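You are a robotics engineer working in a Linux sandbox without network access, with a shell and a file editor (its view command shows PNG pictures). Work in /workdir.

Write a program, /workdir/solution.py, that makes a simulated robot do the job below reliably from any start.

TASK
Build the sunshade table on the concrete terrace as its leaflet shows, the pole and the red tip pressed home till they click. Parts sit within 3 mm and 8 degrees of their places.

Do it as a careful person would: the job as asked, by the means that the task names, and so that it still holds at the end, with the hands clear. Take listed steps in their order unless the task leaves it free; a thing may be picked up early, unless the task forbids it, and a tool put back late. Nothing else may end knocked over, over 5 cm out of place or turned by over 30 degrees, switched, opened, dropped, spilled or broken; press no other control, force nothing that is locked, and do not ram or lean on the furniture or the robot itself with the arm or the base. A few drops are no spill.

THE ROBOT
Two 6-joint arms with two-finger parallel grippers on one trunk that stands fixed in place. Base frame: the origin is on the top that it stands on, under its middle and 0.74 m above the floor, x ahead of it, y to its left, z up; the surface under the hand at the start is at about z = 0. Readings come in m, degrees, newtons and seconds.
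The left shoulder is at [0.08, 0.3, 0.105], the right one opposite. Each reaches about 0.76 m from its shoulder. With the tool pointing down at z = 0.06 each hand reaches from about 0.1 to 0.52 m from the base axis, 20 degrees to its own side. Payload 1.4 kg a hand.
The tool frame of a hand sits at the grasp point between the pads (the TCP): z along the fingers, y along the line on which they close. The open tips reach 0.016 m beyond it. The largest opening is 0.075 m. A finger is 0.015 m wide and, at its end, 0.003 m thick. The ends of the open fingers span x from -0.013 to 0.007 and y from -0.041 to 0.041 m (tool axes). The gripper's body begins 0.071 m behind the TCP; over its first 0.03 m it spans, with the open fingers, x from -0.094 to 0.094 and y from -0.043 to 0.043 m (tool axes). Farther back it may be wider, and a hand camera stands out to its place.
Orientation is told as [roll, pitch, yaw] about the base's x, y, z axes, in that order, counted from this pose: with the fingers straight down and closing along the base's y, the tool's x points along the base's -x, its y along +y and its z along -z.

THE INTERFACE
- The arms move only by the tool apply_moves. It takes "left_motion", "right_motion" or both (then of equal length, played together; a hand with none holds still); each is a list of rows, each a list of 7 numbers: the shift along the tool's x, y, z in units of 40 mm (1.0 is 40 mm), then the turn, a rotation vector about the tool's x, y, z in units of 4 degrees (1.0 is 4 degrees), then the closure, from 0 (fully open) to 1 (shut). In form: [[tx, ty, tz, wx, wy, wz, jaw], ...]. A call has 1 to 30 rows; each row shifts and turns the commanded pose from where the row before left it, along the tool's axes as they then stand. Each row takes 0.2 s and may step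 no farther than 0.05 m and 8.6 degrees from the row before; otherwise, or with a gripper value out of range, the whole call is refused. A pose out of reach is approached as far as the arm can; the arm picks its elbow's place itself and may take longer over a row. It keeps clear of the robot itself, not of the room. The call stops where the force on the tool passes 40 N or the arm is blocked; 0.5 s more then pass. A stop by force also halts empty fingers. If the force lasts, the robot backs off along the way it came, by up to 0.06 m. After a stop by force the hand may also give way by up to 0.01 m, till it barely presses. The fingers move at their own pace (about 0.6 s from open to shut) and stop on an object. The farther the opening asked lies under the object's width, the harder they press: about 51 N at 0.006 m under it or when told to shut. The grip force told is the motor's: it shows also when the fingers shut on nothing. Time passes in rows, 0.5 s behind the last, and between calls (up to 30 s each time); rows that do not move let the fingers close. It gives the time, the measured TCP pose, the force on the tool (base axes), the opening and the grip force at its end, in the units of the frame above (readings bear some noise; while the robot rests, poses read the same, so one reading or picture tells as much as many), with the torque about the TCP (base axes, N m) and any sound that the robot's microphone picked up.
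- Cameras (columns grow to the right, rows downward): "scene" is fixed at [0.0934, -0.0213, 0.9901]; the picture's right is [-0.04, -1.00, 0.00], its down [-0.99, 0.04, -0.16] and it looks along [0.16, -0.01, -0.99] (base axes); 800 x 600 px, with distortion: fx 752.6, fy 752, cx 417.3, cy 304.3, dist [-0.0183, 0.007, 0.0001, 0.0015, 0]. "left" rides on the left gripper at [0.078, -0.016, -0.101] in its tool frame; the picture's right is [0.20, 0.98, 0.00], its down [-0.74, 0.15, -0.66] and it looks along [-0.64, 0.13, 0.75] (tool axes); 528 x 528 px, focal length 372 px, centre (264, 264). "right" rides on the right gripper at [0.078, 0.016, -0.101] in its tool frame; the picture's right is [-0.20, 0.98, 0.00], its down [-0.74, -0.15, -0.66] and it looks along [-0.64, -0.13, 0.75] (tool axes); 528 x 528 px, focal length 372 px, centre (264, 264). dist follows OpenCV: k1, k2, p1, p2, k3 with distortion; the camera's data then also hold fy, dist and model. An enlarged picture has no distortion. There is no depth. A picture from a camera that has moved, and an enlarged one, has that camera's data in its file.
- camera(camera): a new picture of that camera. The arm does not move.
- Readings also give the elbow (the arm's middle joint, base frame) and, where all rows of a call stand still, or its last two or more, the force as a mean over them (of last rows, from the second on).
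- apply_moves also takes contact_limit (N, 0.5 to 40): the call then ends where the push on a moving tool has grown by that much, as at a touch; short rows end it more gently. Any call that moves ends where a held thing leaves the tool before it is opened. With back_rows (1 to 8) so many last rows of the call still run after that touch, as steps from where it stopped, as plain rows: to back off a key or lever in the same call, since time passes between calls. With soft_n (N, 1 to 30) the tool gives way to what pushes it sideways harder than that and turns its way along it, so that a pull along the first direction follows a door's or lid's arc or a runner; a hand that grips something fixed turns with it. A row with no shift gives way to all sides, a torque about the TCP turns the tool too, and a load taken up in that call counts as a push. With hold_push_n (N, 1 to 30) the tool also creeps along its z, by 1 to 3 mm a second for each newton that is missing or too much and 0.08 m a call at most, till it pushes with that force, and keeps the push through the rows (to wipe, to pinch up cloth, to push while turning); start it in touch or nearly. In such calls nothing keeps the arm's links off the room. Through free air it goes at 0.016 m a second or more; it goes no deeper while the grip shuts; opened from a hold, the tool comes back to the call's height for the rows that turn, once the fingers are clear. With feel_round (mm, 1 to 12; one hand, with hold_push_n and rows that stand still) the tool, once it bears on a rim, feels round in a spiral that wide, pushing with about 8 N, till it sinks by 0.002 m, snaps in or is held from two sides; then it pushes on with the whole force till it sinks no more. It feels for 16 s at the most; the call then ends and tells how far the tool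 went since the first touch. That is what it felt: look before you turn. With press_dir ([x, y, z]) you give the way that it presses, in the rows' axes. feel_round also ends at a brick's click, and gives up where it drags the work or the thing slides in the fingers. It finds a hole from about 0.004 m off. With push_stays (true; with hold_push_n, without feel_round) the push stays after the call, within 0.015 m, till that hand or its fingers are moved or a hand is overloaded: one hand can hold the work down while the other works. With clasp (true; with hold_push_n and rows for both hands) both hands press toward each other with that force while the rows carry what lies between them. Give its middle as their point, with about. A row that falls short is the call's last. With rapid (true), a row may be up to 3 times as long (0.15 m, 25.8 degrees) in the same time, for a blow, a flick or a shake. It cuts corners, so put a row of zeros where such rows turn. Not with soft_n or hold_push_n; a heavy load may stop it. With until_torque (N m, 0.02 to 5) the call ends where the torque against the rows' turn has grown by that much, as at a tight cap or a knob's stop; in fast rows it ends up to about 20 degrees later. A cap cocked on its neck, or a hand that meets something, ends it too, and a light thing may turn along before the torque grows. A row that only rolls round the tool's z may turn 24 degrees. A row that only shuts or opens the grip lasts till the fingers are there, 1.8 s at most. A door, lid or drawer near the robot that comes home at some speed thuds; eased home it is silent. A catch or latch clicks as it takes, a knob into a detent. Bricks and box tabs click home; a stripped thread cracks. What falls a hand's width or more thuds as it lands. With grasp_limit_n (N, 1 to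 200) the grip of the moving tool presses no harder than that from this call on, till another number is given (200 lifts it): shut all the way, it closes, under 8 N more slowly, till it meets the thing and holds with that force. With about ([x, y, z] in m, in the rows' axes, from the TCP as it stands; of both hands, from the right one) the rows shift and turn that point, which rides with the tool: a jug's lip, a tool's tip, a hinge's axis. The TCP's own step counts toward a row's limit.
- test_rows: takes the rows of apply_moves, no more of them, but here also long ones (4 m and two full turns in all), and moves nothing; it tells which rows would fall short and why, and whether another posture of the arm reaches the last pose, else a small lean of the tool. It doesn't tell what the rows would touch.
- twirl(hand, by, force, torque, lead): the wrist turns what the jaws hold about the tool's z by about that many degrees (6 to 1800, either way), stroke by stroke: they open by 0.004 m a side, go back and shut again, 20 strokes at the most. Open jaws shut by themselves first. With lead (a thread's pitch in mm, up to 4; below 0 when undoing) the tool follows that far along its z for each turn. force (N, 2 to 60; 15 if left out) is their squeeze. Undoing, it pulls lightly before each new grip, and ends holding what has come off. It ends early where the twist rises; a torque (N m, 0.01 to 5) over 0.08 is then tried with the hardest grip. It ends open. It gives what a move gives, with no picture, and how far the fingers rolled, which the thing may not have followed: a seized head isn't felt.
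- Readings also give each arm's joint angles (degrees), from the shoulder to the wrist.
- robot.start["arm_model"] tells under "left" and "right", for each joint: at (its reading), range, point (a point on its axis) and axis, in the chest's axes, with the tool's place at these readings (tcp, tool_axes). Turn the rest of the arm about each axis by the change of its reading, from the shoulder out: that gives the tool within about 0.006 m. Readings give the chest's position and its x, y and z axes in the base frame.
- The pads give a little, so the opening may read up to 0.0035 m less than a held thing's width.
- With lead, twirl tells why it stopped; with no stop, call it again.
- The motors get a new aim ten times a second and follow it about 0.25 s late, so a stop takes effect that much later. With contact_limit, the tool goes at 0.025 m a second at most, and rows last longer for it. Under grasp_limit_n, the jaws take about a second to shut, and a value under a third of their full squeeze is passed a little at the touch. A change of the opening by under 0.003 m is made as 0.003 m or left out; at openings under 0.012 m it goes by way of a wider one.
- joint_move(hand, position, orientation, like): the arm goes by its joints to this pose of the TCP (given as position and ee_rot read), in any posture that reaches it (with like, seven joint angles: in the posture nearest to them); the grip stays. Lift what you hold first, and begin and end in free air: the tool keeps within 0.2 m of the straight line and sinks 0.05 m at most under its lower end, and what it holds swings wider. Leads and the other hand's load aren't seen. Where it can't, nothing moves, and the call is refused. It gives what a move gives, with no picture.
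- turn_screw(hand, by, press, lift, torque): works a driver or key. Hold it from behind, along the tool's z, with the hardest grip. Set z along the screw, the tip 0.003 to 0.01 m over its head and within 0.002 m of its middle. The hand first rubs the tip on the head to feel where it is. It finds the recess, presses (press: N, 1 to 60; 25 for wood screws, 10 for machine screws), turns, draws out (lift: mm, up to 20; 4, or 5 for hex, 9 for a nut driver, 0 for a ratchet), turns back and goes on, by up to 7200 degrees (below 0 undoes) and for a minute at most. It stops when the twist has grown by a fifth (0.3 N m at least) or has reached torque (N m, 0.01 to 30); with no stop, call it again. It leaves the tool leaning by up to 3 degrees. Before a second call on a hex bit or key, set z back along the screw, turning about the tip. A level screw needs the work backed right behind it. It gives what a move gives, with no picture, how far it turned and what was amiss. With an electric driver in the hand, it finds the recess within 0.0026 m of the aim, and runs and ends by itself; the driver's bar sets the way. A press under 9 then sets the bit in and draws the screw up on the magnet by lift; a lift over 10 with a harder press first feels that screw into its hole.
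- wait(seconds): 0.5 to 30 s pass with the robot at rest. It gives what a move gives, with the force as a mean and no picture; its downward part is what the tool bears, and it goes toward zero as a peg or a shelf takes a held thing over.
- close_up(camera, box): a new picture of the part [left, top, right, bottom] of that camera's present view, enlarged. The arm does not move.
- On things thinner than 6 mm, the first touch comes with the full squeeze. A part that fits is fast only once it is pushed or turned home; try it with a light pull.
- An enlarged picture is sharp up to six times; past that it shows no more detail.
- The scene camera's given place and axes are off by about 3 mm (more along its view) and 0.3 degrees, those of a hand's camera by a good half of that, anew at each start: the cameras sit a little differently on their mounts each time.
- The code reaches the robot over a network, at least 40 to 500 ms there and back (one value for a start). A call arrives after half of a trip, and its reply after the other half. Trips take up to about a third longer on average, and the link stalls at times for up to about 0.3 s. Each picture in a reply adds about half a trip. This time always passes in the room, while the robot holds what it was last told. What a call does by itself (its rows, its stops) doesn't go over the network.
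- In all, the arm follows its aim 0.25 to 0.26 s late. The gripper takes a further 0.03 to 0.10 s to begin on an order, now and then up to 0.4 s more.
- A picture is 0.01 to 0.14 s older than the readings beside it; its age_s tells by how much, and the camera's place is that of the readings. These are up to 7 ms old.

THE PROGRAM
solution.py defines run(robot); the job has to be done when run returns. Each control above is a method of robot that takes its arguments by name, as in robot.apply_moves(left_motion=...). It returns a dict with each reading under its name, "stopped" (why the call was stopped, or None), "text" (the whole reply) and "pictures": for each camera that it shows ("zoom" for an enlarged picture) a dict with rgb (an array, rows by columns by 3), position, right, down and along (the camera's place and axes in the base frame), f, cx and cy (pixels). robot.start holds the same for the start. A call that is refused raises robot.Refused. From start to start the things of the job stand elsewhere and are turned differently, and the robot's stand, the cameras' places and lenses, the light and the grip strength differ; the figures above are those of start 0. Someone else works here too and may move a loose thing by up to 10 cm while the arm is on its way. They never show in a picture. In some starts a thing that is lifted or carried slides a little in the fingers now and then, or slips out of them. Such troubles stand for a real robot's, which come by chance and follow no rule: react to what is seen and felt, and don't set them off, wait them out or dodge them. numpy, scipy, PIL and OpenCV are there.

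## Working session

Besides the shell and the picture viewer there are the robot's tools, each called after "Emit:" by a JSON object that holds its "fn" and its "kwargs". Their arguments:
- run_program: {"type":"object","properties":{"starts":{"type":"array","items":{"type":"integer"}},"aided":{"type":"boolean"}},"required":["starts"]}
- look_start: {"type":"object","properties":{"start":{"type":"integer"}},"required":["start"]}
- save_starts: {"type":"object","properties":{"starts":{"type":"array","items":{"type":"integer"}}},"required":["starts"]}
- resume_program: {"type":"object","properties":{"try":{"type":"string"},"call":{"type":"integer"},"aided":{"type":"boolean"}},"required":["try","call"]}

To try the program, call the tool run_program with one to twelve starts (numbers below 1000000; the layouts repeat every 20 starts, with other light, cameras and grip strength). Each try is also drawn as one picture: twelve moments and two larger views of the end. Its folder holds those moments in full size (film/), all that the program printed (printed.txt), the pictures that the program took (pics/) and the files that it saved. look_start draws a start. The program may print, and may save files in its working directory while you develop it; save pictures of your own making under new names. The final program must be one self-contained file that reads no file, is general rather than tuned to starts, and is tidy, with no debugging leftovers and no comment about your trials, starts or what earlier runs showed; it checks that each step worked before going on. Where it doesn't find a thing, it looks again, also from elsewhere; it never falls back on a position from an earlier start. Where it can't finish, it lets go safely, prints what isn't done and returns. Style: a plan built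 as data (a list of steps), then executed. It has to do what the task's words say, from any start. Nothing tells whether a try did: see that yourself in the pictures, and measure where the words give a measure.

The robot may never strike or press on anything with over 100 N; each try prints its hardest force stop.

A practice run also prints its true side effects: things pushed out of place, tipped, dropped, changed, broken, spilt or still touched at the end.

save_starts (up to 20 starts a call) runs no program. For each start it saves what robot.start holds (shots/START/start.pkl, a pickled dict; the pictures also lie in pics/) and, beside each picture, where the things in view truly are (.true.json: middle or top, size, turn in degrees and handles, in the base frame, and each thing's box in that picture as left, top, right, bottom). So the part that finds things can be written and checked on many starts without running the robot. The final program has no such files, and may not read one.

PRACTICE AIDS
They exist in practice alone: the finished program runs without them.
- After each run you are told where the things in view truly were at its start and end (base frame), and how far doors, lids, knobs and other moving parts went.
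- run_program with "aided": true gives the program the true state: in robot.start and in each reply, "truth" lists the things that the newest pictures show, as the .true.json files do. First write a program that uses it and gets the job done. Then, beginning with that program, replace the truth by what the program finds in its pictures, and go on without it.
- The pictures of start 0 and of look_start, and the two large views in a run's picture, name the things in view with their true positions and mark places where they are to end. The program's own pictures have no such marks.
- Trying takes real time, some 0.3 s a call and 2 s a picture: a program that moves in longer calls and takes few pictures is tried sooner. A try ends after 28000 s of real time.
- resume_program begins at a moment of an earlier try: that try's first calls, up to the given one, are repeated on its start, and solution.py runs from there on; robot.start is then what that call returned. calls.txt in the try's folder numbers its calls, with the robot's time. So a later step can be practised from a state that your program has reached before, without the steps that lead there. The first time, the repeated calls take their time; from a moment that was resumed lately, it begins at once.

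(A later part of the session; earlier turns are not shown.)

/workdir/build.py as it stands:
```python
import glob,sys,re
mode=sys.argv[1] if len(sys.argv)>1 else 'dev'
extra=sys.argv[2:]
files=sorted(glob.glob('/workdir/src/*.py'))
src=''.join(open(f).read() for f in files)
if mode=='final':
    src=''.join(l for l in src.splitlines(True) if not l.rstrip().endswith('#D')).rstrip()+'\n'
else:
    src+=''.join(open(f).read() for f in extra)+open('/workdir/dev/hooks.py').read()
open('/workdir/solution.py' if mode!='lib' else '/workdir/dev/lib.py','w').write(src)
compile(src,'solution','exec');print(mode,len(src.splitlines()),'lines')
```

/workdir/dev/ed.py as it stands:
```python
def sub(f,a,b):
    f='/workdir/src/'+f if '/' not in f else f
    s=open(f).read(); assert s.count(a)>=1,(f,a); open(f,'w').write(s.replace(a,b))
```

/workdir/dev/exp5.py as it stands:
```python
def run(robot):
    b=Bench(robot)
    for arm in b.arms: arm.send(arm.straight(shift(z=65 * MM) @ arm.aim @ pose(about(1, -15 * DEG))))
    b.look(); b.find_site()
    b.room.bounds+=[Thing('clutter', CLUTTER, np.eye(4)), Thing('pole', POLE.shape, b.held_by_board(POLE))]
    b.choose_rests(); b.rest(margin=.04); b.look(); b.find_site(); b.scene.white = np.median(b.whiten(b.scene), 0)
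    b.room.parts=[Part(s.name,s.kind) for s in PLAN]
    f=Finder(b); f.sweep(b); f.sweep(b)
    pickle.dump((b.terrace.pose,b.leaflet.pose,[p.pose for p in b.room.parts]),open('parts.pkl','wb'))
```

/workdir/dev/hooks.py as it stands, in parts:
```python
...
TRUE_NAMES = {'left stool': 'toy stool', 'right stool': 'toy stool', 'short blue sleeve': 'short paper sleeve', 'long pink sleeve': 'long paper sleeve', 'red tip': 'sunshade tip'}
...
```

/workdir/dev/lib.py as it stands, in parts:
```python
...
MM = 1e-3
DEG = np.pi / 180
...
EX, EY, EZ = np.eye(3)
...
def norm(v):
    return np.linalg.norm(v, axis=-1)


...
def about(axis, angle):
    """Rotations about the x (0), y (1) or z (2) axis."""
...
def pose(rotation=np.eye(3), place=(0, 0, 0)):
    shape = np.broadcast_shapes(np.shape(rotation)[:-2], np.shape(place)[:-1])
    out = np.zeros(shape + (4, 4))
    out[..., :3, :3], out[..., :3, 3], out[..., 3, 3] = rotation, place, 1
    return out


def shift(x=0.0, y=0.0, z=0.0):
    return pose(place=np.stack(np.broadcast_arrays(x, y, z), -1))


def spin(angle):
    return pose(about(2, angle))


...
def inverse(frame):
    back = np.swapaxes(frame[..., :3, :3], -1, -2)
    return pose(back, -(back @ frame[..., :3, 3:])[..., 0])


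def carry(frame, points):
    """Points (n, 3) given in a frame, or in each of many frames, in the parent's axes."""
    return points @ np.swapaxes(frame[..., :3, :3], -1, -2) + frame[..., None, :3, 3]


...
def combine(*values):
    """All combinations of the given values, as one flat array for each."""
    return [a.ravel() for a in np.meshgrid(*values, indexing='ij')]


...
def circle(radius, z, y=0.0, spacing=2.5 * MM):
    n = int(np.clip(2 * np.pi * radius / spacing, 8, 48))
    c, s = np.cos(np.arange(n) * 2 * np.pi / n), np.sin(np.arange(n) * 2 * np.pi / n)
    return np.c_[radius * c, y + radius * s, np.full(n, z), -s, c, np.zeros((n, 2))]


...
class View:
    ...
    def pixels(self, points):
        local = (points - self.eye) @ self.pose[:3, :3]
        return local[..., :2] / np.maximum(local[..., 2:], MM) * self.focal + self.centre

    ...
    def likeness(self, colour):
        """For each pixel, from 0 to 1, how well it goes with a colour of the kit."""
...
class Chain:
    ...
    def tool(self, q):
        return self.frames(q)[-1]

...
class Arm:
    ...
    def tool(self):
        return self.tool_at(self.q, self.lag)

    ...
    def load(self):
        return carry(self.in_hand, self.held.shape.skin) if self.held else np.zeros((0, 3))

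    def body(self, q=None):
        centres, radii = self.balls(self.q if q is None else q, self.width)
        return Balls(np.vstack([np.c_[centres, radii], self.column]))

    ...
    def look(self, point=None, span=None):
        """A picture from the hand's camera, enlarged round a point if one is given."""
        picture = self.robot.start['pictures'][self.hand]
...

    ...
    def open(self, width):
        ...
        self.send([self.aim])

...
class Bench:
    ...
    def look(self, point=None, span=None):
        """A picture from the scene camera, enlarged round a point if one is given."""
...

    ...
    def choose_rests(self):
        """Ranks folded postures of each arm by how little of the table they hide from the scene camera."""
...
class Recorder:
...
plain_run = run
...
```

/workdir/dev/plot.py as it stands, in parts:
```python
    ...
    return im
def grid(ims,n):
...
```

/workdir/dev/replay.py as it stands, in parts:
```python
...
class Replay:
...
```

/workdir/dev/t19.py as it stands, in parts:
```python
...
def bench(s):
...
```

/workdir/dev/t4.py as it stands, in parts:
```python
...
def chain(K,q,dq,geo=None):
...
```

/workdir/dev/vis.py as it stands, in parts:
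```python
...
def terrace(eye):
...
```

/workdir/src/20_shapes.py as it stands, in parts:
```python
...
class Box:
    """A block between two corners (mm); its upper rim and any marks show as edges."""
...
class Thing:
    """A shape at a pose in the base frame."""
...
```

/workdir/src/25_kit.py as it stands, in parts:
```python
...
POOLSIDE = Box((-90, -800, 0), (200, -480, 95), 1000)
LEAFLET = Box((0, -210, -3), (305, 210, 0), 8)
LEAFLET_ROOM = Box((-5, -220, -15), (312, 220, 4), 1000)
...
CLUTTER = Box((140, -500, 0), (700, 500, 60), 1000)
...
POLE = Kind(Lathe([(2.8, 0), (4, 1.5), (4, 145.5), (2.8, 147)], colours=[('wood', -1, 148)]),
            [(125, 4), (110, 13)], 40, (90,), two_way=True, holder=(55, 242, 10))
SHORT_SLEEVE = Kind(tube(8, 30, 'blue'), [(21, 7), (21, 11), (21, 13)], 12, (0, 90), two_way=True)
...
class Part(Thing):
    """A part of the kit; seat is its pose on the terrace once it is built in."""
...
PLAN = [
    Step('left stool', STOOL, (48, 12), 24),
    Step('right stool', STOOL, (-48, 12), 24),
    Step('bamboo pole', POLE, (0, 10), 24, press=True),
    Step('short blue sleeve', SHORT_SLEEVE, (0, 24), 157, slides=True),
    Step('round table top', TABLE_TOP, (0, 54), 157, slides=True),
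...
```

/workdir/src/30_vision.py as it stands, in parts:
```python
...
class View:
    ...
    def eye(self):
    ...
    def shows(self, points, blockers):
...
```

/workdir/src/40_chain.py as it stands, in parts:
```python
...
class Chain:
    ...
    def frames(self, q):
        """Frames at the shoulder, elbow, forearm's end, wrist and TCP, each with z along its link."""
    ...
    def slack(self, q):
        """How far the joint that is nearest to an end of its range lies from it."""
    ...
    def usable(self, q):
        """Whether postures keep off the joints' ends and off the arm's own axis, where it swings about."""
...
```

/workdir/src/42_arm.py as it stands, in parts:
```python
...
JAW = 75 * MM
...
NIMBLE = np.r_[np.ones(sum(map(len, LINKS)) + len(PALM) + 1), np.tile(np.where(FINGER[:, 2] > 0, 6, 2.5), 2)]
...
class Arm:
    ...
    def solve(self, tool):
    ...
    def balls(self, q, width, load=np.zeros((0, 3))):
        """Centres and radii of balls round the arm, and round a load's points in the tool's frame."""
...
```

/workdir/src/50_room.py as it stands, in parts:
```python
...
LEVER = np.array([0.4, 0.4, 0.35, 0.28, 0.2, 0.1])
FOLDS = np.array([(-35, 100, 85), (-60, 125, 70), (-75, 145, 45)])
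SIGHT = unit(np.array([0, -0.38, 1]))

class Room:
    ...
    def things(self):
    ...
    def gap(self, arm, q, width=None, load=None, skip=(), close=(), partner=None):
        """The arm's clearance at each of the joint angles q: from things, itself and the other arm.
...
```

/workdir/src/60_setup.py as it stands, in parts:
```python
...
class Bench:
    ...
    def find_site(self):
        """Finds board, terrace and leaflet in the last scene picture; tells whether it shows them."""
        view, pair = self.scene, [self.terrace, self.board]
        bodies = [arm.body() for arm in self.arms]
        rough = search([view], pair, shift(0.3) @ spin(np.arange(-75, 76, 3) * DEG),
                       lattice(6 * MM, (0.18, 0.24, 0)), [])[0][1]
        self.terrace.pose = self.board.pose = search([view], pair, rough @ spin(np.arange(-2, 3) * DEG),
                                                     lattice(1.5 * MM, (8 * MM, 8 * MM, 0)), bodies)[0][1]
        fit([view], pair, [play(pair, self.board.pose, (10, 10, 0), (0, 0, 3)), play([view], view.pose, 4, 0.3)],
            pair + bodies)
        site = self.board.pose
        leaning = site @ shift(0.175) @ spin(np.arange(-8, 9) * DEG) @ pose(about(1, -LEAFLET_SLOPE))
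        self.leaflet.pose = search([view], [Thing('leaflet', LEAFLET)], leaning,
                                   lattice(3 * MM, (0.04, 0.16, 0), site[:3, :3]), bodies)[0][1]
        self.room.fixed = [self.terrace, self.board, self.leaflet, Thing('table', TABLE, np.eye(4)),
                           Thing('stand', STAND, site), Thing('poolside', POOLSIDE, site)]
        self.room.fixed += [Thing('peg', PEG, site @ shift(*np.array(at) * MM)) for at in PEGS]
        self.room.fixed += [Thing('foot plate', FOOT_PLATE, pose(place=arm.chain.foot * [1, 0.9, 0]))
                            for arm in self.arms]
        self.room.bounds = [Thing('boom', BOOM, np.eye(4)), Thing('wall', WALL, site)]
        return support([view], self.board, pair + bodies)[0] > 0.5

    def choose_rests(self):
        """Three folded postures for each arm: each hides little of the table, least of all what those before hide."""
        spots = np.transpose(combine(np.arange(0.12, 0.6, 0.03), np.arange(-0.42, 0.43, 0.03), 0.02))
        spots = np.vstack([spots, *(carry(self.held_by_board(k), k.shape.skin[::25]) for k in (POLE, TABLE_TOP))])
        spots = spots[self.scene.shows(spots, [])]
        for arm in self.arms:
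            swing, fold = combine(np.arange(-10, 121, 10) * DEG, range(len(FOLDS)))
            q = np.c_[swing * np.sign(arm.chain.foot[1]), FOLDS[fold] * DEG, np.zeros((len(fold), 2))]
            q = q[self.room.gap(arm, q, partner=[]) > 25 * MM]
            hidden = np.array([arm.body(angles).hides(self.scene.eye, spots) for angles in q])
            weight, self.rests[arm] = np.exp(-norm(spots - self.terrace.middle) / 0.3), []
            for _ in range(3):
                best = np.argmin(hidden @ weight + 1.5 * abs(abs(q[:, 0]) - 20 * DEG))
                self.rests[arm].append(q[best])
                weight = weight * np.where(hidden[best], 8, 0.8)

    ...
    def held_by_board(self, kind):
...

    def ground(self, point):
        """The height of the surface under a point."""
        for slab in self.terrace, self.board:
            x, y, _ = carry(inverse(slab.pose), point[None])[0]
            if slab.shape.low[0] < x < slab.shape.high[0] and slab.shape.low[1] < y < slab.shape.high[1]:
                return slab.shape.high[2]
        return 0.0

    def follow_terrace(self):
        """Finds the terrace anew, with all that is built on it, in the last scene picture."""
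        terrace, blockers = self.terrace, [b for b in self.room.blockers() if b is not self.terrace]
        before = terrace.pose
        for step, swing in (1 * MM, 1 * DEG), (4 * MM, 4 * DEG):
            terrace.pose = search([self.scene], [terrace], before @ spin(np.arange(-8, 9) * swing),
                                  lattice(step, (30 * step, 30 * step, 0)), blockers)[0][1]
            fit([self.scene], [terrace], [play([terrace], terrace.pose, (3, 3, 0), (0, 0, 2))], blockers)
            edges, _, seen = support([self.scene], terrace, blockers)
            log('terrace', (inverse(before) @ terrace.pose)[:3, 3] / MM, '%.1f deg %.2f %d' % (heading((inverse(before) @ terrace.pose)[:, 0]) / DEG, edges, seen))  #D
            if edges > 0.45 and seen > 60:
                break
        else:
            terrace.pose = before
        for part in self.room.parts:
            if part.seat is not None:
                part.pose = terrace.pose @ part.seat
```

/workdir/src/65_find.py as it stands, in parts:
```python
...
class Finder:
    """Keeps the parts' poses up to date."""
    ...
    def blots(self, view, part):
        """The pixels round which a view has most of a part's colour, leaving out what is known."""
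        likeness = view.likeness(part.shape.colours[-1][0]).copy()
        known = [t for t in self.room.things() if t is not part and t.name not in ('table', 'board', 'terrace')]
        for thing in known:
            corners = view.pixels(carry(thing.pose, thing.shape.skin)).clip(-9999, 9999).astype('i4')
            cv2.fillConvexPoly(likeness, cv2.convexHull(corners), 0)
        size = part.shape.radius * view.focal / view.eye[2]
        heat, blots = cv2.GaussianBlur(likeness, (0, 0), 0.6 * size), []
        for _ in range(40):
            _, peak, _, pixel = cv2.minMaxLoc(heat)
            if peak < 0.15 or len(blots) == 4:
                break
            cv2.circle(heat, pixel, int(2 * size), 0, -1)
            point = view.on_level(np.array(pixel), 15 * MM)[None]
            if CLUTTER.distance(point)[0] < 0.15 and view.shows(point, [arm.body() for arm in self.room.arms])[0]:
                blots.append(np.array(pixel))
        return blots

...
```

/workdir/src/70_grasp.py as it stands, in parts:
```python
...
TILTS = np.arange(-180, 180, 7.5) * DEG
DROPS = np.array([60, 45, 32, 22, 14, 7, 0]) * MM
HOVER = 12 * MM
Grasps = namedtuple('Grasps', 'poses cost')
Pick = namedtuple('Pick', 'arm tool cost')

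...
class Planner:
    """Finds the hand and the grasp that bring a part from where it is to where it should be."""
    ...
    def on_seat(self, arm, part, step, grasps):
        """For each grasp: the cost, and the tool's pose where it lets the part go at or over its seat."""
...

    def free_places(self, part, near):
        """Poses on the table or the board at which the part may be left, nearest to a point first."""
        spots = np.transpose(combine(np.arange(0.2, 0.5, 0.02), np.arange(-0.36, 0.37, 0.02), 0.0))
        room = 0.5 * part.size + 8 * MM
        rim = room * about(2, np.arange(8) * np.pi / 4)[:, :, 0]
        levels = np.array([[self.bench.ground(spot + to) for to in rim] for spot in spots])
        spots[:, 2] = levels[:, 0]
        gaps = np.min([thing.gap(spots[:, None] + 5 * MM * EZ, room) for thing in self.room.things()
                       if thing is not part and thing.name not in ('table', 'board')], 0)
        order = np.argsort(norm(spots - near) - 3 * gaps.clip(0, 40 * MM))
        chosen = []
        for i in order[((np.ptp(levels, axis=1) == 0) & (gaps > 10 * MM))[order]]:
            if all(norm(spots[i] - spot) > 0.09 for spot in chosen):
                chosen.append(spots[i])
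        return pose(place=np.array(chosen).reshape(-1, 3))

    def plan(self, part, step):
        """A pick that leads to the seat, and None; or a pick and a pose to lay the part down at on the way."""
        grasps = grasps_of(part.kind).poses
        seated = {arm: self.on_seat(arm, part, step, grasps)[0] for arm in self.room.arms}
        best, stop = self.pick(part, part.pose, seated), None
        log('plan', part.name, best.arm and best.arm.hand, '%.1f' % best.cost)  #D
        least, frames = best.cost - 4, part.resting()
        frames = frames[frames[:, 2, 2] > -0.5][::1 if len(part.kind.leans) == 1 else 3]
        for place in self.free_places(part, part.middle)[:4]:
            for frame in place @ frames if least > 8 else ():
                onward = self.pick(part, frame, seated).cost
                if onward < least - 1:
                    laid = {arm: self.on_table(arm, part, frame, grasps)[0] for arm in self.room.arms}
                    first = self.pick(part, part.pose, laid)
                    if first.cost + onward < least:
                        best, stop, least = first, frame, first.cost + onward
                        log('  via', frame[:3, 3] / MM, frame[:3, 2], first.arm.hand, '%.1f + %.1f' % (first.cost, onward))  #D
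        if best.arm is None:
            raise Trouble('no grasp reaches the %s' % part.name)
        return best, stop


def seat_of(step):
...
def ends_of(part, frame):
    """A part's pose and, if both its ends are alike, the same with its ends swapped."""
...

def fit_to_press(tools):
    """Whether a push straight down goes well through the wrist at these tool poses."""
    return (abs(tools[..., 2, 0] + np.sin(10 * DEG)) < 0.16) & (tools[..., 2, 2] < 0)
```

Emit:
{"fn": "run_program", "kwargs": {"starts": [25,2,3], "aided": true}}

```text
start 25: the program ran to its end; ended at 32 s after 16 calls; force stops 0; side effects: none; picture: runs/016_start25/film.png
truly, at the start (base frame, m): toy stool middle [0.185, -0.221, 0.013], turned 77.0 degrees; toy stool middle [0.222, -0.31, 0.013], turned 0.0 degrees; short paper sleeve middle [0.231, 0.118, 0.021], turned -158.0 degrees; round table top middle [0.38, 0.17, 0.015], turned -90.0 degrees; long paper sleeve middle [0.212, 0.073, 0.025], turned 123.0 degrees; large canopy middle [0.38, -0.147, 0.027], turned -90.0 degrees; small canopy middle [0.295, -0.236, 0.02], turned -90.0 degrees; bamboo pole middle [0.385, 0.262, 0.084], turned 90.0 degrees; sunshade tip middle [0.237, -0.041, 0.013], turned -140.0 degrees; tower staircase middle [0.275, -0.5, 0.035], turned -90.0 degrees; water chute middle [0.438, -0.567, 0.048], turned -90.0 degrees; wooden parts holder middle [0.41, -0.575, 0.044], turned -90.0 degrees; sunshade work board middle [0.34, 0.02, 0.012], turned -90.0 degrees; beaded lane line middle [0.375, -0.575, 0.023], turned -90.0 degrees; concrete terrace middle [0.33, 0.02, 0.015], turned -90.0 degrees; sunshade table leaflet middle [0.591, 0.049, 0.133], turned -85.0 degrees
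truly, at the end (base frame, m): toy stool middle [0.185, -0.221, 0.013], turned 77.0 degrees; toy stool middle [0.222, -0.31, 0.013], turned 0.0 degrees; short paper sleeve middle [0.231, 0.118, 0.021], turned -158.0 degrees; round table top middle [0.38, 0.17, 0.015], turned -90.0 degrees; long paper sleeve middle [0.212, 0.073, 0.025], turned 123.0 degrees; large canopy middle [0.38, -0.147, 0.027], turned -90.0 degrees; small canopy middle [0.295, -0.236, 0.02], turned -90.0 degrees; bamboo pole middle [0.385, 0.262, 0.084], turned 90.0 degrees; sunshade tip middle [0.237, -0.041, 0.013], turned -140.0 degrees; tower staircase middle [0.275, -0.5, 0.035], turned -90.0 degrees; slide tower middle [0.275, -0.58, 0.041], turned -90.0 degrees; beaded lane line middle [0.375, -0.575, 0.023], turned -90.0 degrees; wooden parts holder middle [0.41, -0.575, 0.044], turned -90.0 degrees; water chute middle [0.438, -0.567, 0.048], turned -90.0 degrees; striped lifebuoy middle [0.225, -0.645, 0.007], turned -90.0 degrees; concrete terrace middle [0.33, 0.02, 0.015], turned -90.0 degrees

start 2: the program ran to its end; ended at 29 s after 16 calls; force stops 0; side effects: none; picture: runs/016_start2/film.png
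truly, at the start (base frame, m): toy stool middle [0.173, 0.139, 0.025], turned 156.0 degrees; toy stool middle [0.191, -0.015, 0.025], turned -18.0 degrees; short paper sleeve middle [0.316, 0.285, 0.015], turned 176.0 degrees; round table top middle [0.33, 0.12, 0.015], turned -90.0 degrees; long paper sleeve middle [0.156, 0.214, 0.025], turned -46.0 degrees; large canopy middle [0.33, -0.197, 0.027], turned -90.0 degrees; small canopy middle [0.349, -0.323, 0.02], turned 0.0 degrees; bamboo pole middle [0.335, 0.212, 0.084], turned 90.0 degrees; sunshade tip middle [0.154, -0.078, 0.007], turned 142.0 degrees; sunshade table leaflet middle [0.544, 0.089, 0.133], turned -91.0 degrees; concrete terrace middle [0.28, -0.03, 0.015], turned -90.0 degrees; sunshade work board middle [0.29, -0.03, 0.012], turned -90.0 degrees; tower staircase middle [0.225, -0.55, 0.035], turned -90.0 degrees; water chute middle [0.388, -0.617, 0.048], turned -90.0 degrees; wooden parts holder middle [0.36, -0.625, 0.044], turned -90.0 degrees; beaded lane line middle [0.325, -0.625, 0.023], turned -90.0 degrees
truly, at the end (base frame, m): toy stool middle [0.173, 0.139, 0.025], turned 156.0 degrees; toy stool middle [0.191, -0.015, 0.025], turned -18.0 degrees; short paper sleeve middle [0.316, 0.285, 0.015], turned 176.0 degrees; round table top middle [0.33, 0.12, 0.015], turned -90.0 degrees; long paper sleeve middle [0.156, 0.214, 0.025], turned -46.0 degrees; large canopy middle [0.33, -0.197, 0.027], turned -90.0 degrees; small canopy middle [0.349, -0.323, 0.02], turned 0.0 degrees; bamboo pole middle [0.335, 0.212, 0.084], turned 90.0 degrees; tower staircase middle [0.225, -0.55, 0.035], turned -90.0 degrees; concrete terrace middle [0.28, -0.03, 0.015], turned -90.0 degrees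; beaded lane line middle [0.325, -0.625, 0.023], turned -90.0 degrees; water chute middle [0.388, -0.617, 0.048], turned -90.0 degrees; wooden parts holder middle [0.36, -0.625, 0.044], turned -90.0 degrees; sunshade work board middle [0.29, -0.03, 0.012], turned -90.0 degrees; sunshade table leaflet middle [0.544, 0.089, 0.133], turned -91.0 degrees

start 3: the program ran to its end; ended at 29 s after 17 calls; force stops 0; side effects: none; picture: runs/016_start3/film.png
truly, at the start (base frame, m): toy stool middle [0.188, 0.102, 0.013], turned 86.0 degrees; toy stool middle [0.226, -0.162, 0.025], turned -101.0 degrees; short paper sleeve middle [0.34, 0.264, 0.021], turned -101.0 degrees; round table top middle [0.38, 0.17, 0.015], turned -90.0 degrees; long paper sleeve middle [0.326, 0.187, 0.031], turned 100.0 degrees; large canopy middle [0.38, -0.147, 0.027], turned -90.0 degrees; small canopy middle [0.231, -0.277, 0.018], turned -127.0 degrees; bamboo pole middle [0.385, 0.262, 0.084], turned 88.0 degrees; sunshade tip middle [0.231, 0.142, 0.013], turned 108.0 degrees; tower staircase middle [0.275, -0.5, 0.035], turned -90.0 degrees; water chute middle [0.438, -0.567, 0.048], turned -90.0 degrees; wooden parts holder middle [0.41, -0.575, 0.044], turned -90.0 degrees; beaded lane line middle [0.375, -0.575, 0.023], turned -90.0 degrees; sunshade work board middle [0.34, 0.02, 0.012], turned -90.0 degrees; concrete terrace middle [0.33, 0.02, 0.015], turned -90.0 degrees; slide tower middle [0.275, -0.58, 0.041], turned -90.0 degrees
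truly, at the end (base frame, m): toy stool middle [0.188, 0.102, 0.013], turned 86.0 degrees; toy stool middle [0.226, -0.162, 0.025], turned -101.0 degrees; short paper sleeve middle [0.34, 0.264, 0.021], turned -101.0 degrees; round table top middle [0.38, 0.17, 0.015], turned -90.0 degrees; long paper sleeve middle [0.326, 0.187, 0.031], turned 100.0 degrees; large canopy middle [0.38, -0.147, 0.027], turned -90.0 degrees; small canopy middle [0.231, -0.277, 0.018], turned -127.0 degrees; bamboo pole middle [0.385, 0.262, 0.084], turned 88.0 degrees; sunshade tip middle [0.231, 0.142, 0.013], turned 108.0 degrees; tower staircase middle [0.275, -0.5, 0.035], turned -90.0 degrees; slide tower middle [0.275, -0.58, 0.041], turned -90.0 degrees; beaded lane line middle [0.375, -0.575, 0.023], turned -90.0 degrees; wooden parts holder middle [0.41, -0.575, 0.044], turned -90.0 degrees; water chute middle [0.438, -0.567, 0.048], turned -90.0 degrees; striped lifebuoy middle [0.225, -0.645, 0.007], turned -90.0 degrees; concrete terrace middle [0.33, 0.02, 0.015], turned -90.0 degrees
```

```bash
cd /workdir && grep -h -e '  at' -e MISS runs/016_start*/log.txt | cut -c1-110; python3 build.py lib dev/exp5.py; cat > dev/t20.py <<'E'
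from t19 import *
import lib
lib.log=lambda *a:None
P=pickle.load(open('dev/poses.pkl','rb'))
for s in map(int,sys.argv[1:]):
    b=bench(s);b.choose_rests()
    for a in b.arms: a.q=b.rests[a][0]
    b.room.parts=parts=[Part(st.name,st.kind) for st in PLAN]
    have=list(P[s])
    for p in parts:
        c=[h for h in have if h[0]==TRUE_NAMES.get(p.name,p.name)] or [h for h in P[(s+20)%40] if h[0]==TRUE_NAMES.get(p.name,p.name)]
        if c: p.pose=c[0][1]; have=[h for h in have if h is not c[0]]
        if p.kind.holder: p.pose=b.held_by_board(p.kind)
    pl=Planner(b);out=[];t0=time.time()
    for p,st in zip(parts,PLAN):
        if p.pose is None: out.append('-')
        else:
          try:
            pk,stop=pl.plan(p,st);G=inverse(p.pose)@pk.tool
            o='%s%s %.0f t%.0f'%('/' if abs(p.pose[2,2])<.5 else '',pk.arm.hand[0],pk.cost,np.arcsin(-pk.tool[2,0])/DEG)
            if stop is not None: o+=' VIA'+('^' if stop[2,2]>.5 else '')
            elif st.slides:
                c=min((pl.on_seat(pk.arm,p,st,(inverse(e)@pk.tool)[None])+(e,) for e in ends_of(p,p.pose)),key=lambda c:c[0][0]); o+=' d%.0f'%((c[1][0]@inverse(pk.tool)@c[2])[2,3]/MM-st.seat[1])
            out.append(o)
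          except Trouble as e: out.append('FAIL')
        p.seat=seat_of(st);p.pose=b.terrace.pose@p.seat
    print(s,' | '.join(out),'%.0fs'%(time.time()-t0),flush=True)
E
sed -i "1s/^/import sys;sys.path.insert(0,'dev')\n/" dev/t20.py
export OMP_NUM_THREADS=1 OPENBLAS_NUM_THREADS=1; (timeout 550 python3 dev/t20.py 0 2 4 > /tmp/a 2>&1 & timeout 550 python3 dev/t20.py 1 3 5 > /tmp/b 2>&1; wait); cat /tmp/a /tmp/b
```

```text
[7 12s]   MISSING large canopy
[8 13s]   at small canopy [  66.  -294.1   20.4] tilt 7.2 err [-2.7 -1.   0.4] true tilt 0
[9 13s]   at round table top [ 50.  150.2  15.3] tilt 0.6 err [-0.2  0.2  0.3] true tilt 0
[10 16s]   at left stool [-89.4  15.   24.5] tilt 1.0 err [-0.4 -0.1 -0.5] true tilt 0
[11 18s]   at right stool [-107.4  169.    24.6] tilt 1.1 err [-0.5 -0.1 -0.4] true tilt 0
[12 19s]   at short blue sleeve [ 36.1 315.5  14.9] tilt 0.2 err [-0.3  0.5 -0.1] true tilt 0
[13 20s]   at long pink sleeve [-124.4  244.3   25. ] tilt 0.1 err [-0.6  0.2 -0. ] true tilt 0
[13 20s]   MISSING red tip
[14 20s]   at bamboo pole [ 55.4 243.   83.4] tilt 0.3 err [ 0.1  1.  -0.6] true tilt 0
[16 22s]   MISSING large canopy
[16 22s]   MISSING red tip
[8 13s]   at large canopy [  49.3 -164.2   28. ] tilt 0.4 err [-1.9  2.5  1. ] true tilt 0
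[9 14s]   at small canopy [ -34.1 -255.4   18.8] tilt 1.4 err [-0.9  0.9 -1.2] true tilt 0
[10 14s]   at round table top [ 49.6 150.2  15.5] tilt 0.4 err [ 0.7 -0.2  0.5] true tilt 0
[11 16s]   at left stool [-145.  -240.4   13.5] tilt 84.2 err [-1.7  1.7  0.5] true tilt 86
[12 18s]   at right stool [-107.9 -329.4   13. ] tilt 87.4 err [-2.3  1.4  0. ] true tilt 86
[13 19s]   at short blue sleeve [-99.   98.1  20.9] tilt 0.3 err [ 0.7  0.8 -0.1] true tilt 0
[14 20s]   at long pink sleeve [-118.3   52.9   24.9] tilt 0.1 err [ 0.1  0.8 -0.1] true tilt 0
[15 21s]   at red tip [-93.  -61.1  13.1] tilt 92.4 err [-0.5  0.6  0.1] true tilt 90
[15 21s]   MISSING bamboo pole
[16 22s]   MISSING bamboo pole
[8 12s]   MISSING large canopy
[9 12s]   at small canopy [ -99.3 -297.3   21.6] tilt 6.6 err [ 0.  -0.4  3.6] true tilt 7
[10 13s]   at round table top [ 49.7 150.   15.3] tilt 0.4 err [-0.4  0.   0.3] true tilt 0
[11 14s]   at left stool [-141.6   81.7   13.3] tilt 84.9 err [ 0.3 -0.4  0.3] true tilt 86
[12 16s]   MISSING right stool
[13 17s]   at short blue sleeve [  9.9 244.3  20.7] tilt 0.6 err [-0.4  0.3 -0.3] true tilt 0
[14 18s]   at long pink sleeve [ -4.1 167.4  30.8] tilt 0.3 err [-0.2  0.4 -0.2] true tilt 0
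[15 19s]   at red tip [-99.4 122.2  12.8] tilt 89.3 err [-0.5  0.1 -0.2] true tilt 90
[16 19s]   at bamboo pole [ 55.1 243.1  83.3] tilt 0.5 err [-0.1  1.2 -0.7] true tilt 0
[17 20s]   MISSING large canopy
[17 20s]   MISSING right stool
lib 1474 lines
0 l 1 t7 | /r 1 t-4 VIA | l 5 t15 | r 6 t52 d22 | l 5 t45 d14 | l 3 t30 d7 | l 1 t30 d0 | r 2 t30 d0 | /l 4 t0 16s
2 l 1 t7 | r 1 t7 | l 7 t37 | l 6 t45 d32 | r 4 t-30 d-0 | r 3 t45 d7 | r 1 t30 d-0 | r 1 t30 d-0 | FAIL 31s
4 r 1 t15 | r 1 t7 | l 7 t37 | l 6 t52 d22 | l 5 t45 d14 | l 3 t38 d7 | r 1 t30 d-0 | r 2 t30 d-0 | /l 4 t0 12s
1 l 1 t7 | /r 1 t-4 VIA | l 7 t37 | l 6 t52 d22 | l 5 t45 d14 | r 2 t30 d7 | r 1 t30 d0 | r 1 t30 d0 | /l 4 t0 20s
3 /l 4 t41 | r 1 t7 | l 7 t-30 | l 6 t52 d22 | l 5 t30 d32 | l 2 t30 d7 | r 1 t30 d0 | r 2 t30 d0 | /l 4 t0 12s
5 /r 1 t-4 VIA | /r 4 t-26 | l 7 t-30 | r 6 t52 d22 | l 5 t45 d14 | l 3 t30 d7 | r 1 t30 d0 | r 1 t30 d0 | /l 3 t-15 VIA 30s
```

```bash
cd /workdir && cat > dev/t21.py <<'E'
import sys;sys.path.insert(0,'dev')
from replay import *
import lib
from lib import *
from show import *
lib.log=lambda *a:None;lib.snap=lambda *a:None
ims=[]
class Stop(Exception): pass
def sw(s,cam):
    v=cam.look(); L=np.dstack([v.likeness('lavender'),v.likeness('yellow'),v.likeness('red')]); print(v.white*100)
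    im=v.rgb[...,::-1].copy()
    for a in s.room.arms:
        B=a.body()
        for c,r in zip(B.centres,B.radii):
            if r>.02: cv2.circle(im,tuple(v.pixels(c).astype(int).tolist()),int(r*v.focal/norm(c-v.eye)),(0,255,0))
    ims.extend([cv2.resize(x,(560,420),interpolation=cv2.INTER_AREA) for x in (im,(L*255).astype('u1'))]); raise Stop
Finder.sweep=sw
for r in sys.argv[1:]:
    try: plain_run(Recorder(Replay(r)))
    except Stop: pass
cv2.imwrite('view/a.png',grid(ims[::2]+ims[1::2],3))
E
python3 dev/t21.py runs/016_start2 runs/016_start25 runs/016_start3
```

```text
[95.2 95.2 98.3]
[ 95.7  97.3 100. ]
[98.4 98.9 98.8]
```

View /workdir/view/a.png

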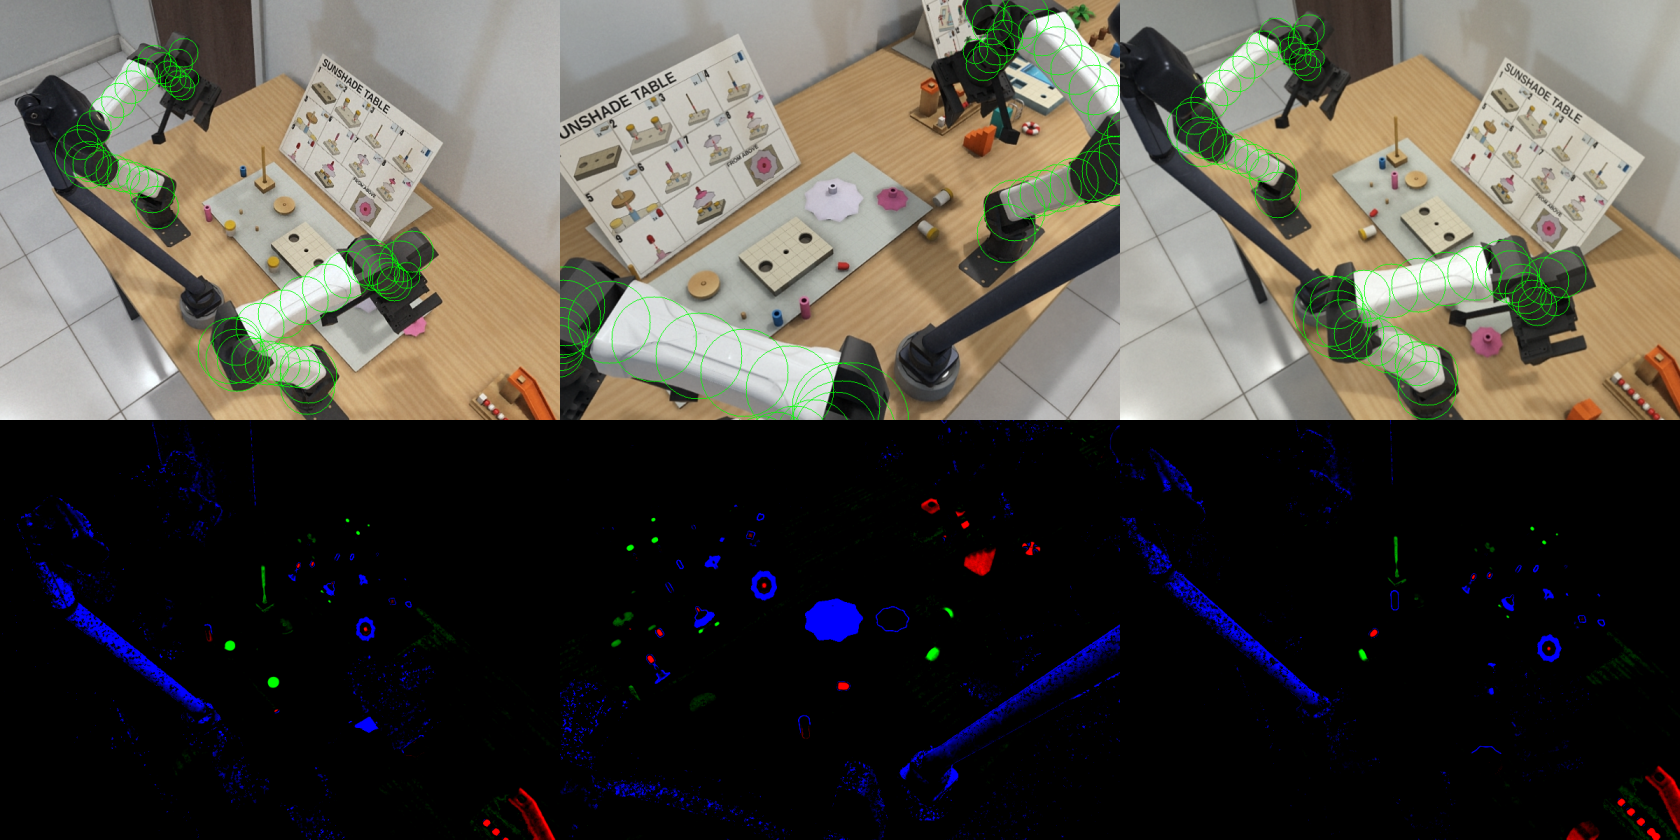

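```bash
cd /workdir && python3 - <<'E'
s=open('src/60_setup.py').read()
a=s.index("            swing, fold = combine(");b=s.index("            hidden = np.array")
s=s[:a]+'''            side = np.sign(arm.chain.foot[1])
            q = np.transpose(combine(side * np.arange(0, 141, 10), (-42, -20, 5, 30), (55, 80, 105, 125), (30, 80), 0, 0)) * DEG
            q = q[arm.chain.usable(q) & (self.room.gap(arm, q, partner=[]) > 35 * MM)]
            wrists = arm.frames(q)[3][:, :3, 3]
            bother = 1.5 * abs(side * q[:, 0] - 40 * DEG) + 4 * norm(wrists - arm.chain.foot - 0.2 * EZ)
'''+s[b:]
s=s.replace("hidden @ weight + 1.5 * abs(abs(q[:, 0]) - 20 * DEG)","hidden @ weight + bother")
s=s.replace("Three folded postures","Three postures")
open('src/60_setup.py','w').write(s)
s=open('src/50_room.py').read()
s=s.replace("FOLDS = np.array([(-35, 100, 85), (-60, 125, 70), (-75, 145, 45)])\n","")
open('src/50_room.py','w').write(s)
E
python3 build.py lib dev/exp5.py; cat > dev/t22.py <<'E'
import sys;sys.path.insert(0,'dev')
from t19 import *
P=pickle.load(open('dev/poses.pkl','rb'))
for s in map(int,sys.argv[1:]):
    b=bench(s);b.room.bounds+=[Thing('clutter', CLUTTER, np.eye(4)), Thing('pole', POLE.shape, b.held_by_board(POLE))];t0=time.time();b.choose_rests()
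    pts=np.array([h[1][:3,3] for h in P[s]+P[(s+20)%40]]+[b.terrace.middle])+.01*EZ
    vis=np.array([b.scene.shows(pts,[a.body(b.rests[a][k]) for a in b.arms]) for k in range(3)])
    print(s,np.round(b.scene.eye*100),[(np.array(b.rests[a][0])[:4]/DEG).round().astype(int).tolist() for a in b.arms],'hidden',(~np.logical_or.accumulate(vis)).sum(1),'%.1fs'%(time.time()-t0))
E
export OMP_NUM_THREADS=1 OPENBLAS_NUM_THREADS=1; (python3 dev/t22.py $(seq 0 19) > /tmp/a 2>&1 & python3 dev/t22.py $(seq 20 39) > /tmp/b 2>&1; wait); cat /tmp/a /tmp/b
```

```text
lib 1475 lines
0 [ 9. -2. 99.] [[40, -42, 125, 30], [-40, -42, 125, 30]] hidden [0 0 0] 1.3s
1 [  3.   6. 101.] [[40, -42, 105, 30], [-40, -42, 125, 30]] hidden [0 0 0] 1.2s
2 [-24. -62. 117.] [[40, -42, 105, 80], [-140, 30, 55, 80]] hidden [0 0 0] 1.3s
3 [-21. -63. 107.] [[40, -42, 105, 80], [-130, 30, 55, 80]] hidden [0 0 0] 1.4s
4 [-52. 116.  95.] [[140, 30, 55, 80], [-40, -42, 105, 80]] hidden [2 0 0] 1.1s
5 [ -12. -102.  132.] [[40, -42, 105, 80], [-120, 30, 55, 80]] hidden [0 0 0] 1.1s
6 [-20. -48.  83.] [[40, -42, 105, 80], [-140, 30, 55, 80]] hidden [0 0 0] 1.0s
7 [-7.  0. 99.] [[40, -20, 80, 80], [-40, -20, 55, 80]] hidden [0 0 0] 1.3s
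8 [-27. -77.  96.] [[40, -42, 105, 80], [-140, 30, 55, 80]] hidden [0 0 0] 1.4s
9 [-14. -44.  81.] [[40, -42, 105, 80], [-140, 30, 55, 80]] hidden [0 0 0] 1.1s
10 [  7. -18. 105.] [[40, -42, 105, 80], [-60, -42, 105, 30]] hidden [0 0 0] 1.2s
11 [-18. -62. 108.] [[40, -42, 105, 80], [-130, 30, 55, 80]] hidden [0 0 0] 1.4s
12 [ 10.   2. 101.] [[40, -42, 125, 30], [-40, -42, 125, 30]] hidden [0 0 0] 1.5s
13 [  6.   2. 102.] [[40, -42, 105, 30], [-40, -42, 125, 30]] hidden [0 0 0] 1.4s
14 [-16.  36.  84.] [[80, 30, 55, 80], [-40, -42, 105, 80]] hidden [0 0 0] 1.1s
15 [-14. -74. 107.] [[40, -42, 105, 80], [-120, 30, 55, 80]] hidden [0 0 0] 1.3s
16 [-48. 104. 118.] [[140, 30, 55, 80], [-40, -42, 105, 80]] hidden [0 0 0] 1.2s
17 [-21. -65. 109.] [[40, -42, 105, 80], [-140, 30, 55, 80]] hidden [0 0 0] 1.2s
18 [-13.  40.  83.] [[60, 30, 55, 80], [-40, -42, 105, 80]] hidden [0 0 0] 1.3s
19 [-14. -43.  88.] [[40, -42, 105, 80], [-140, 30, 55, 80]] hidden [0 0 0] 1.1s
20 [-32.  83.  74.] [[20, 30, 55, 30], [-40, -42, 105, 80]] hidden [2 0 0] 1.2s
21 [ -1.   4. 100.] [[40, -42, 105, 30], [-40, -42, 125, 30]] hidden [0 0 0] 1.1s
22 [-22. -54.  77.] [[40, -42, 105, 80], [-140, 30, 55, 80]] hidden [0 0 0] 1.4s
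23 [-11. -36.  85.] [[40, -42, 105, 80], [-120, 30, 55, 80]] hidden [0 0 0] 1.1s
24 [  5.  -1. 101.] [[40, -42, 105, 30], [-40, -42, 105, 30]] hidden [0 0 0] 1.5s
25 [-18.  33.  79.] [[70, 30, 55, 80], [-40, -42, 105, 80]] hidden [0 0 0] 1.3s
26 [-20.   6.  98.] [[0, -20, 55, 30], [-30, -42, 105, 30]] hidden [0 0 0] 1.1s
27 [-36. -50.  61.] [[40, -42, 105, 80], [-60, 30, 55, 30]] hidden [2 1 0] 1.0s
28 [-26. -42.  74.] [[40, -42, 105, 80], [-80, 30, 55, 80]] hidden [0 0 0] 1.0s
29 [ 2.  4. 99.] [[40, -42, 105, 30], [-40, -42, 125, 30]] hidden [0 0 0] 1.5s
30 [-27.  14.  79.] [[120, 30, 55, 80], [-40, -42, 105, 80]] hidden [0 0 0] 1.1s
31 [ -2.  80. 101.] [[110, 30, 55, 80], [-40, -42, 105, 80]] hidden [0 0 0] 1.3s
32 [ 4.  9. 99.] [[40, -42, 105, 30], [-40, -42, 125, 30]] hidden [0 0 0] 1.1s
33 [-7. -2. 98.] [[40, -42, 105, 30], [-30, -20, 55, 80]] hidden [0 0 0] 1.1s
34 [  6.   5. 103.] [[40, -42, 105, 30], [-40, -42, 125, 30]] hidden [0 0 0] 1.2s
35 [-26. -73. 101.] [[40, -42, 105, 80], [-140, 30, 55, 80]] hidden [0 0 0] 1.3s
36 [-65. 110.  95.] [[10, 30, 55, 80], [-40, -42, 105, 80]] hidden [2 0 0] 1.2s
37 [-15. -70. 107.] [[40, -42, 105, 80], [-130, 30, 55, 80]] hidden [0 0 0] 1.1s
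38 [-33.  44. 114.] [[140, 30, 55, 80], [-40, -42, 105, 80]] hidden [0 0 0] 1.6s
39 [-16. -50.  81.] [[40, -42, 105, 80], [-140, 30, 55, 80]] hidden [0 0 0] 1.5s
```

```bash
cd /workdir && python3 - <<'E'
import sys;sys.path.insert(0,'dev')
from ed import sub
sub('25_kit.py',"LEAFLET = Box(","OTHER_LEAFLET = Box((130, -1200, 0), (500, -440, 280), 1000)\nLEAFLET = Box(")
sub('60_setup.py',"Thing('poolside', POOLSIDE, site)]","Thing('poolside', POOLSIDE, site),\n                           Thing('other leaflet', OTHER_LEAFLET, site)]")
sub('25_kit.py',"[(125, 4), (110, 13)]","[(134, 5), (110, 13)]")
s=open('src/70_grasp.py').read()
a=s.index("Grasps = named");b=s.index("    def free_places(")
s=s[:a]+'''SPREADS = np.array([20, 11, 6]) * MM
Grasps = namedtuple('Grasps', 'poses cost')
Pick = namedtuple('Pick', 'cost arm tool spread', defaults=(None,) * 3)


def grasps_of(kind):
    hold, tilt, turns = combine(range(len(kind.holds)), TILTS, np.arange(0, kind.period, 10) * DEG)
    height, depth = np.array(kind.holds)[hold].T * MM
    return Grasps(shift(z=height) @ spin(turns) @ pose(about(1, np.pi - tilt)) @ shift(z=-depth), 0.8 * hold)


def grip_width(part, grasp):
    """The part's width where the fingers meet it."""
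    return part.shape.width((grasp @ np.array([0, 0, 9 * MM, 1]))[..., 2].clip(2 * MM, part.shape.height - 2 * MM))


def headroom(part, frame, tool):
    """How far a tool has to rise from a part at a pose to have its fingers clear of it."""
    return np.maximum(carry(frame, part.shape.skin)[:, 2].max() - tool[..., 2, 3] + 28 * MM, 30 * MM)


def leverage(arm, q):
    """The lever on the soft wrist joints of a push straight down."""
    frames = arm.frames(q)
    return norm(frames[-1][..., :2, 3] - frames[2][..., :2, 3])


class Planner:
    """Finds the hand and the grasp that bring a part from where it is to where it should be."""

    def __init__(self, bench):
        self.bench, self.room = bench, bench.room

    def turned(self, part, frame, grasps):
        return frame @ spin(np.arange(0, 360, part.kind.period) * DEG) @ grasps[:, None]

    def strain(self, arm, part, frame, tools, rises, spread):
        """The cost of each tool pose at each rise over a part at a pose; infinite from where it can't be reached.

        spread is how much wider than the part the fingers have to open.
        """
        cost = np.full((len(rises), *tools.shape[:2]), np.inf)
        live = (abs(tools[..., 2, 1]) < 0.2) & (tools[..., 2, 2] < 0.35)
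        widths = np.round(grip_width(part, inverse(frame) @ tools), 3)
        close = [thing for thing in self.room.things() if thing.name in SURFACES or thing in self.bench.built()]
        ghost, nothing = Thing(part.name, part.shape, frame), np.zeros((0, 3))
        for level, rise in enumerate(rises):
            q = arm.solve(shift(z=rise) @ tools)
            live &= arm.chain.usable(q)
            for width in np.unique(widths[live]):
                these = live & (widths == width)
                gap = self.room.gap(arm, q[these], min(width + spread, JAW), nothing, [part], close)
                if level == len(rises) - 1 and not np.any(rise):
                    gap = np.minimum(gap, ghost.gap(*arm.balls(q[these], width + 6 * MM), NIMBLE))
                live[these] = gap > 5 * MM
                cost[level][these] = (10 * MM / gap.clip(1 * MM)) ** 2
            awkward = (q[..., 4] / (45 * DEG)) ** 2 + (8 * DEG / arm.chain.slack(q).clip(DEG)) ** 2
            cost[level] = np.where(live, cost[level] + awkward, np.inf)
        return np.maximum.accumulate(cost)

    def on_table(self, arm, part, frame, grasps, spread=SPREADS[0], press=False):
        """For each grasp: the cost and the tool's pose at its best turn, with the part at rest at a pose."""
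        tools = self.turned(part, frame, grasps)
        rise = headroom(part, frame, tools)
        cost = self.strain(arm, part, frame, tools, [rise, rise / 2, 0], spread)[-1]
        if press:
            cost += (leverage(arm, arm.solve(tools)) / (20 * MM)) ** 2
        else:
            cost += (np.arccos(np.clip(-tools[..., 2, 2], -1, 1)) / (40 * DEG)) ** 2
        return cost.min(1), tools[range(len(tools)), cost.argmin(1)]

    def on_seat(self, arm, part, step, grasps):
        """For each grasp: the cost, and the tool's pose where it lets the part go at or over its seat."""
        seat = self.bench.terrace.pose @ seat_of(step)
        tools = self.turned(part, seat, grasps)
        clear = (step.mouth - step.seat[1]) * MM + HOVER
        drops = DROPS[DROPS < clear - 2 * HOVER] if step.slides else np.zeros(1)
        rises = [np.maximum(clear, headroom(part, seat, tools)), *np.arange(clear, drops[0], -25 * MM), *drops]
        cost = self.strain(arm, part, seat, tools, rises, 12 * MM)[-len(drops):] + drops[:, None, None] / (12 * MM)
        if step.press:
            cost += np.minimum((leverage(arm, arm.solve(tools)) / (30 * MM)) ** 2, 4)
        cost = cost.swapaxes(0, 1).reshape(len(grasps), -1)
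        drop, turns = np.unravel_index(cost.argmin(1), (len(drops), tools.shape[1]))
        return cost.min(1), shift(z=drops[drop]) @ tools[range(len(tools)), turns]

    def pick(self, part, frame, afterwards, spreads=SPREADS, press=False):
        """The best way to pick a part up at a pose, given each arm's cost of what follows with each grasp."""
        grasps, best = grasps_of(part.kind), Pick(np.inf)
        for narrow, spread in enumerate(spreads):
            for end in ends_of(part, frame) if best.cost > 4 * narrow + 2 else ():
                for arm, later in afterwards.items():
                    keep = np.isfinite(later)
                    if keep.any():
                        cost, tools = self.on_table(arm, part, end, grasps.poses[keep], spread, press)
                        cost += later[keep] + grasps.cost[keep] + 4 * narrow
                        if cost.min() < best.cost:
                            best = Pick(cost.min(), arm, tools[cost.argmin()], spread)
        return best

'''+s[b:]
s=s.replace("onward = self.pick(part, frame, seated).cost","onward = self.pick(part, frame, seated, SPREADS[:1]).cost")
s=s[:s.index("\n\ndef fit_to_press")]
s=s.replace("HOVER = 12 * MM\n","HOVER = 12 * MM\nSURFACES = ('table', 'board', 'terrace')\n")
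open('src/70_grasp.py','w').write(s)
sub('70_grasp.py',"SURFACES = ('table', 'board', 'terrace')\n","")
sub('25_kit.py',"DECK = ","SURFACES = ('table', 'board', 'terrace')\nDECK = ")
sub('65_find.py',"not in ('table', 'board', 'terrace')","not in SURFACES")
sub('60_setup.py',"    def ground(self","    def built(self):\n        return [part for part in self.room.parts if part.seat is not None]\n\n    def ground(self")
sub('60_setup.py','''        for part in self.room.parts:
            if part.seat is not None:
                part.pose''','''        for part in self.built():
            part.pose''')
E
python3 build.py lib dev/exp5.py
export OMP_NUM_THREADS=1 OPENBLAS_NUM_THREADS=1; (timeout 570 python3 dev/t20.py $(seq 0 2 19) > /tmp/a 2>&1 & timeout 570 python3 dev/t20.py $(seq 1 2 19) > /tmp/b 2>&1; wait); cat /tmp/a /tmp/b
```

```text
lib 1490 lines
0 l 1 t7 | /r 1 t-4 VIA | l 4 t15 | l 4 t-38 d0 | l 4 t-30 d0 | r 2 t30 d7 | r 1 t30 d0 | r 1 t23 d0 | /l 5 t0 23s
2 l 1 t7 | r 1 t7 | l 5 t15 | l 4 t-38 d-0 | r 3 t-23 d-0 | r 3 t45 d7 | r 1 t23 d-0 | r 1 t23 d-0 | /r 15 t7 31s
4 r 1 t7 | r 1 t7 | l 6 t22 | r 3 t-30 d-0 | l 5 t45 d14 | l 2 t30 d7 | r 1 t23 d-0 | r 1 t23 d-0 | /l 5 t0 17s
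6 r 1 t-7 | r 1 t7 | l 4 t15 | l 3 t-22 d0 | l 3 t-22 d0 | l 2 t23 d7 | l 1 t23 d0 | r 1 t23 d0 | FAIL 37s
8 l 1 t7 | r 1 t7 | l 4 t15 | l 3 t-30 d0 | l 3 t-22 d0 | l 2 t23 d7 | l 1 t23 d0 | r 1 t30 d0 | /l 11 t-7 20s
10 r 1 t7 | r 1 t30 | r 6 t22 | r 6 t45 d32 | r 3 t-23 d-0 | r 2 t23 d7 | r 1 t23 d-0 | r 1 t23 d-0 | /r 7 t38 VIA 26s
12 r 1 t7 | r 1 t7 | l 7 t53 | /l 6 t-30 d0 | r 3 t-23 d0 | l 3 t30 d7 | r 1 t23 d0 | r 1 t23 d0 | /l 5 t0 13s
14 r 1 t7 | r 1 t7 | l 7 t23 | r 4 t-22 d7 | r 3 t-22 d-0 | r 2 t30 d7 | r 1 t23 d-0 | r 1 t23 d-0 | /l 5 t0 15s
16 l 1 t7 | r 1 t7 | l 4 t15 | l 4 t-38 d0 | l 5 t45 d14 | l 2 t23 d0 | r 1 t30 d0 | r 1 t23 d0 | /l 9 t23 15s
18 r 1 t7 | /r 5 t41 | l 7 t52 | r 4 t-22 d7 | r 3 t-23 d0 | r 2 t30 d7 | r 1 t23 d0 | r 1 t23 d0 | /l 6 t0 13s
1 l 1 t7 | /r 1 t-4 VIA | l 6 t22 | r 3 t-30 d0 | l 5 t45 d14 | r 2 t30 d7 | r 1 t23 d0 | r 1 t23 d0 | /l 5 t0 23s
3 /l 4 t41 | r 1 t7 | l 4 t15 | l 6 t52 d22 | l 5 t30 d32 | l 2 t30 d7 | r 1 t30 d0 | r 1 t23 d0 | /l 5 t0 17s
5 /r 1 t4 VIA | /r 4 t-26 | l 6 t23 | l 4 t-38 d0 | l 4 t-30 d0 | r 2 t30 d7 | r 1 t30 d0 | r 1 t23 d0 | /l 3 t-15 VIA 34s
7 r 1 t7 | r 1 t7 | l 4 t15 | l 3 t-22 d0 | l 3 t-22 d0 | r 2 t23 d7 | l 1 t23 d0 | r 1 t23 d0 | /r 15 t7 26s
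9 r 1 t7 | /r 2 t-11 VIA | l 6 t22 | l 4 t-30 d-0 | l 5 t45 d14 | l 2 t30 d7 | r 1 t23 d-0 | r 1 t23 d-0 | /r 6 t-15 17s
11 r 1 t15 | /l 1 t-4 VIA | l 4 t15 | l 4 t-38 d-0 | l 4 t-30 d-0 | l 2 t30 d7 | r 1 t30 d-0 | l 1 t23 d-0 | /l 16 t-7 27s
13 r 1 t7 | r 1 t7 | l 7 t23 | l 6 t45 d32 | r 3 t-22 d-0 | r 2 t30 d7 | r 1 t23 d-0 | r 1 t23 d-0 | /l 5 t0 14s
15 l 1 t7 | /r 1 t-4 VIA | l 6 t22 | l 4 t-30 d-0 | l 4 t-30 d-0 | l 3 t23 d-0 | r 1 t23 d-0 | r 1 t23 d-0 | /l 5 t0 16s
17 /r 4 t-19 VIA | r 1 t7 | l 6 t22 | l 4 t-30 d14 | r 3 t-22 d-0 | r 2 t23 d7 | r 1 t23 d-0 | l 4 t45 d-0 | FAIL 30s
19 /r 1 t-4 VIA | FAIL | l 7 t23 | l 6 t45 d32 | r 3 t-22 d-0 | r 2 t30 d7 | r 1 t23 d-0 | r 1 t23 d-0 | FAIL 46s
```

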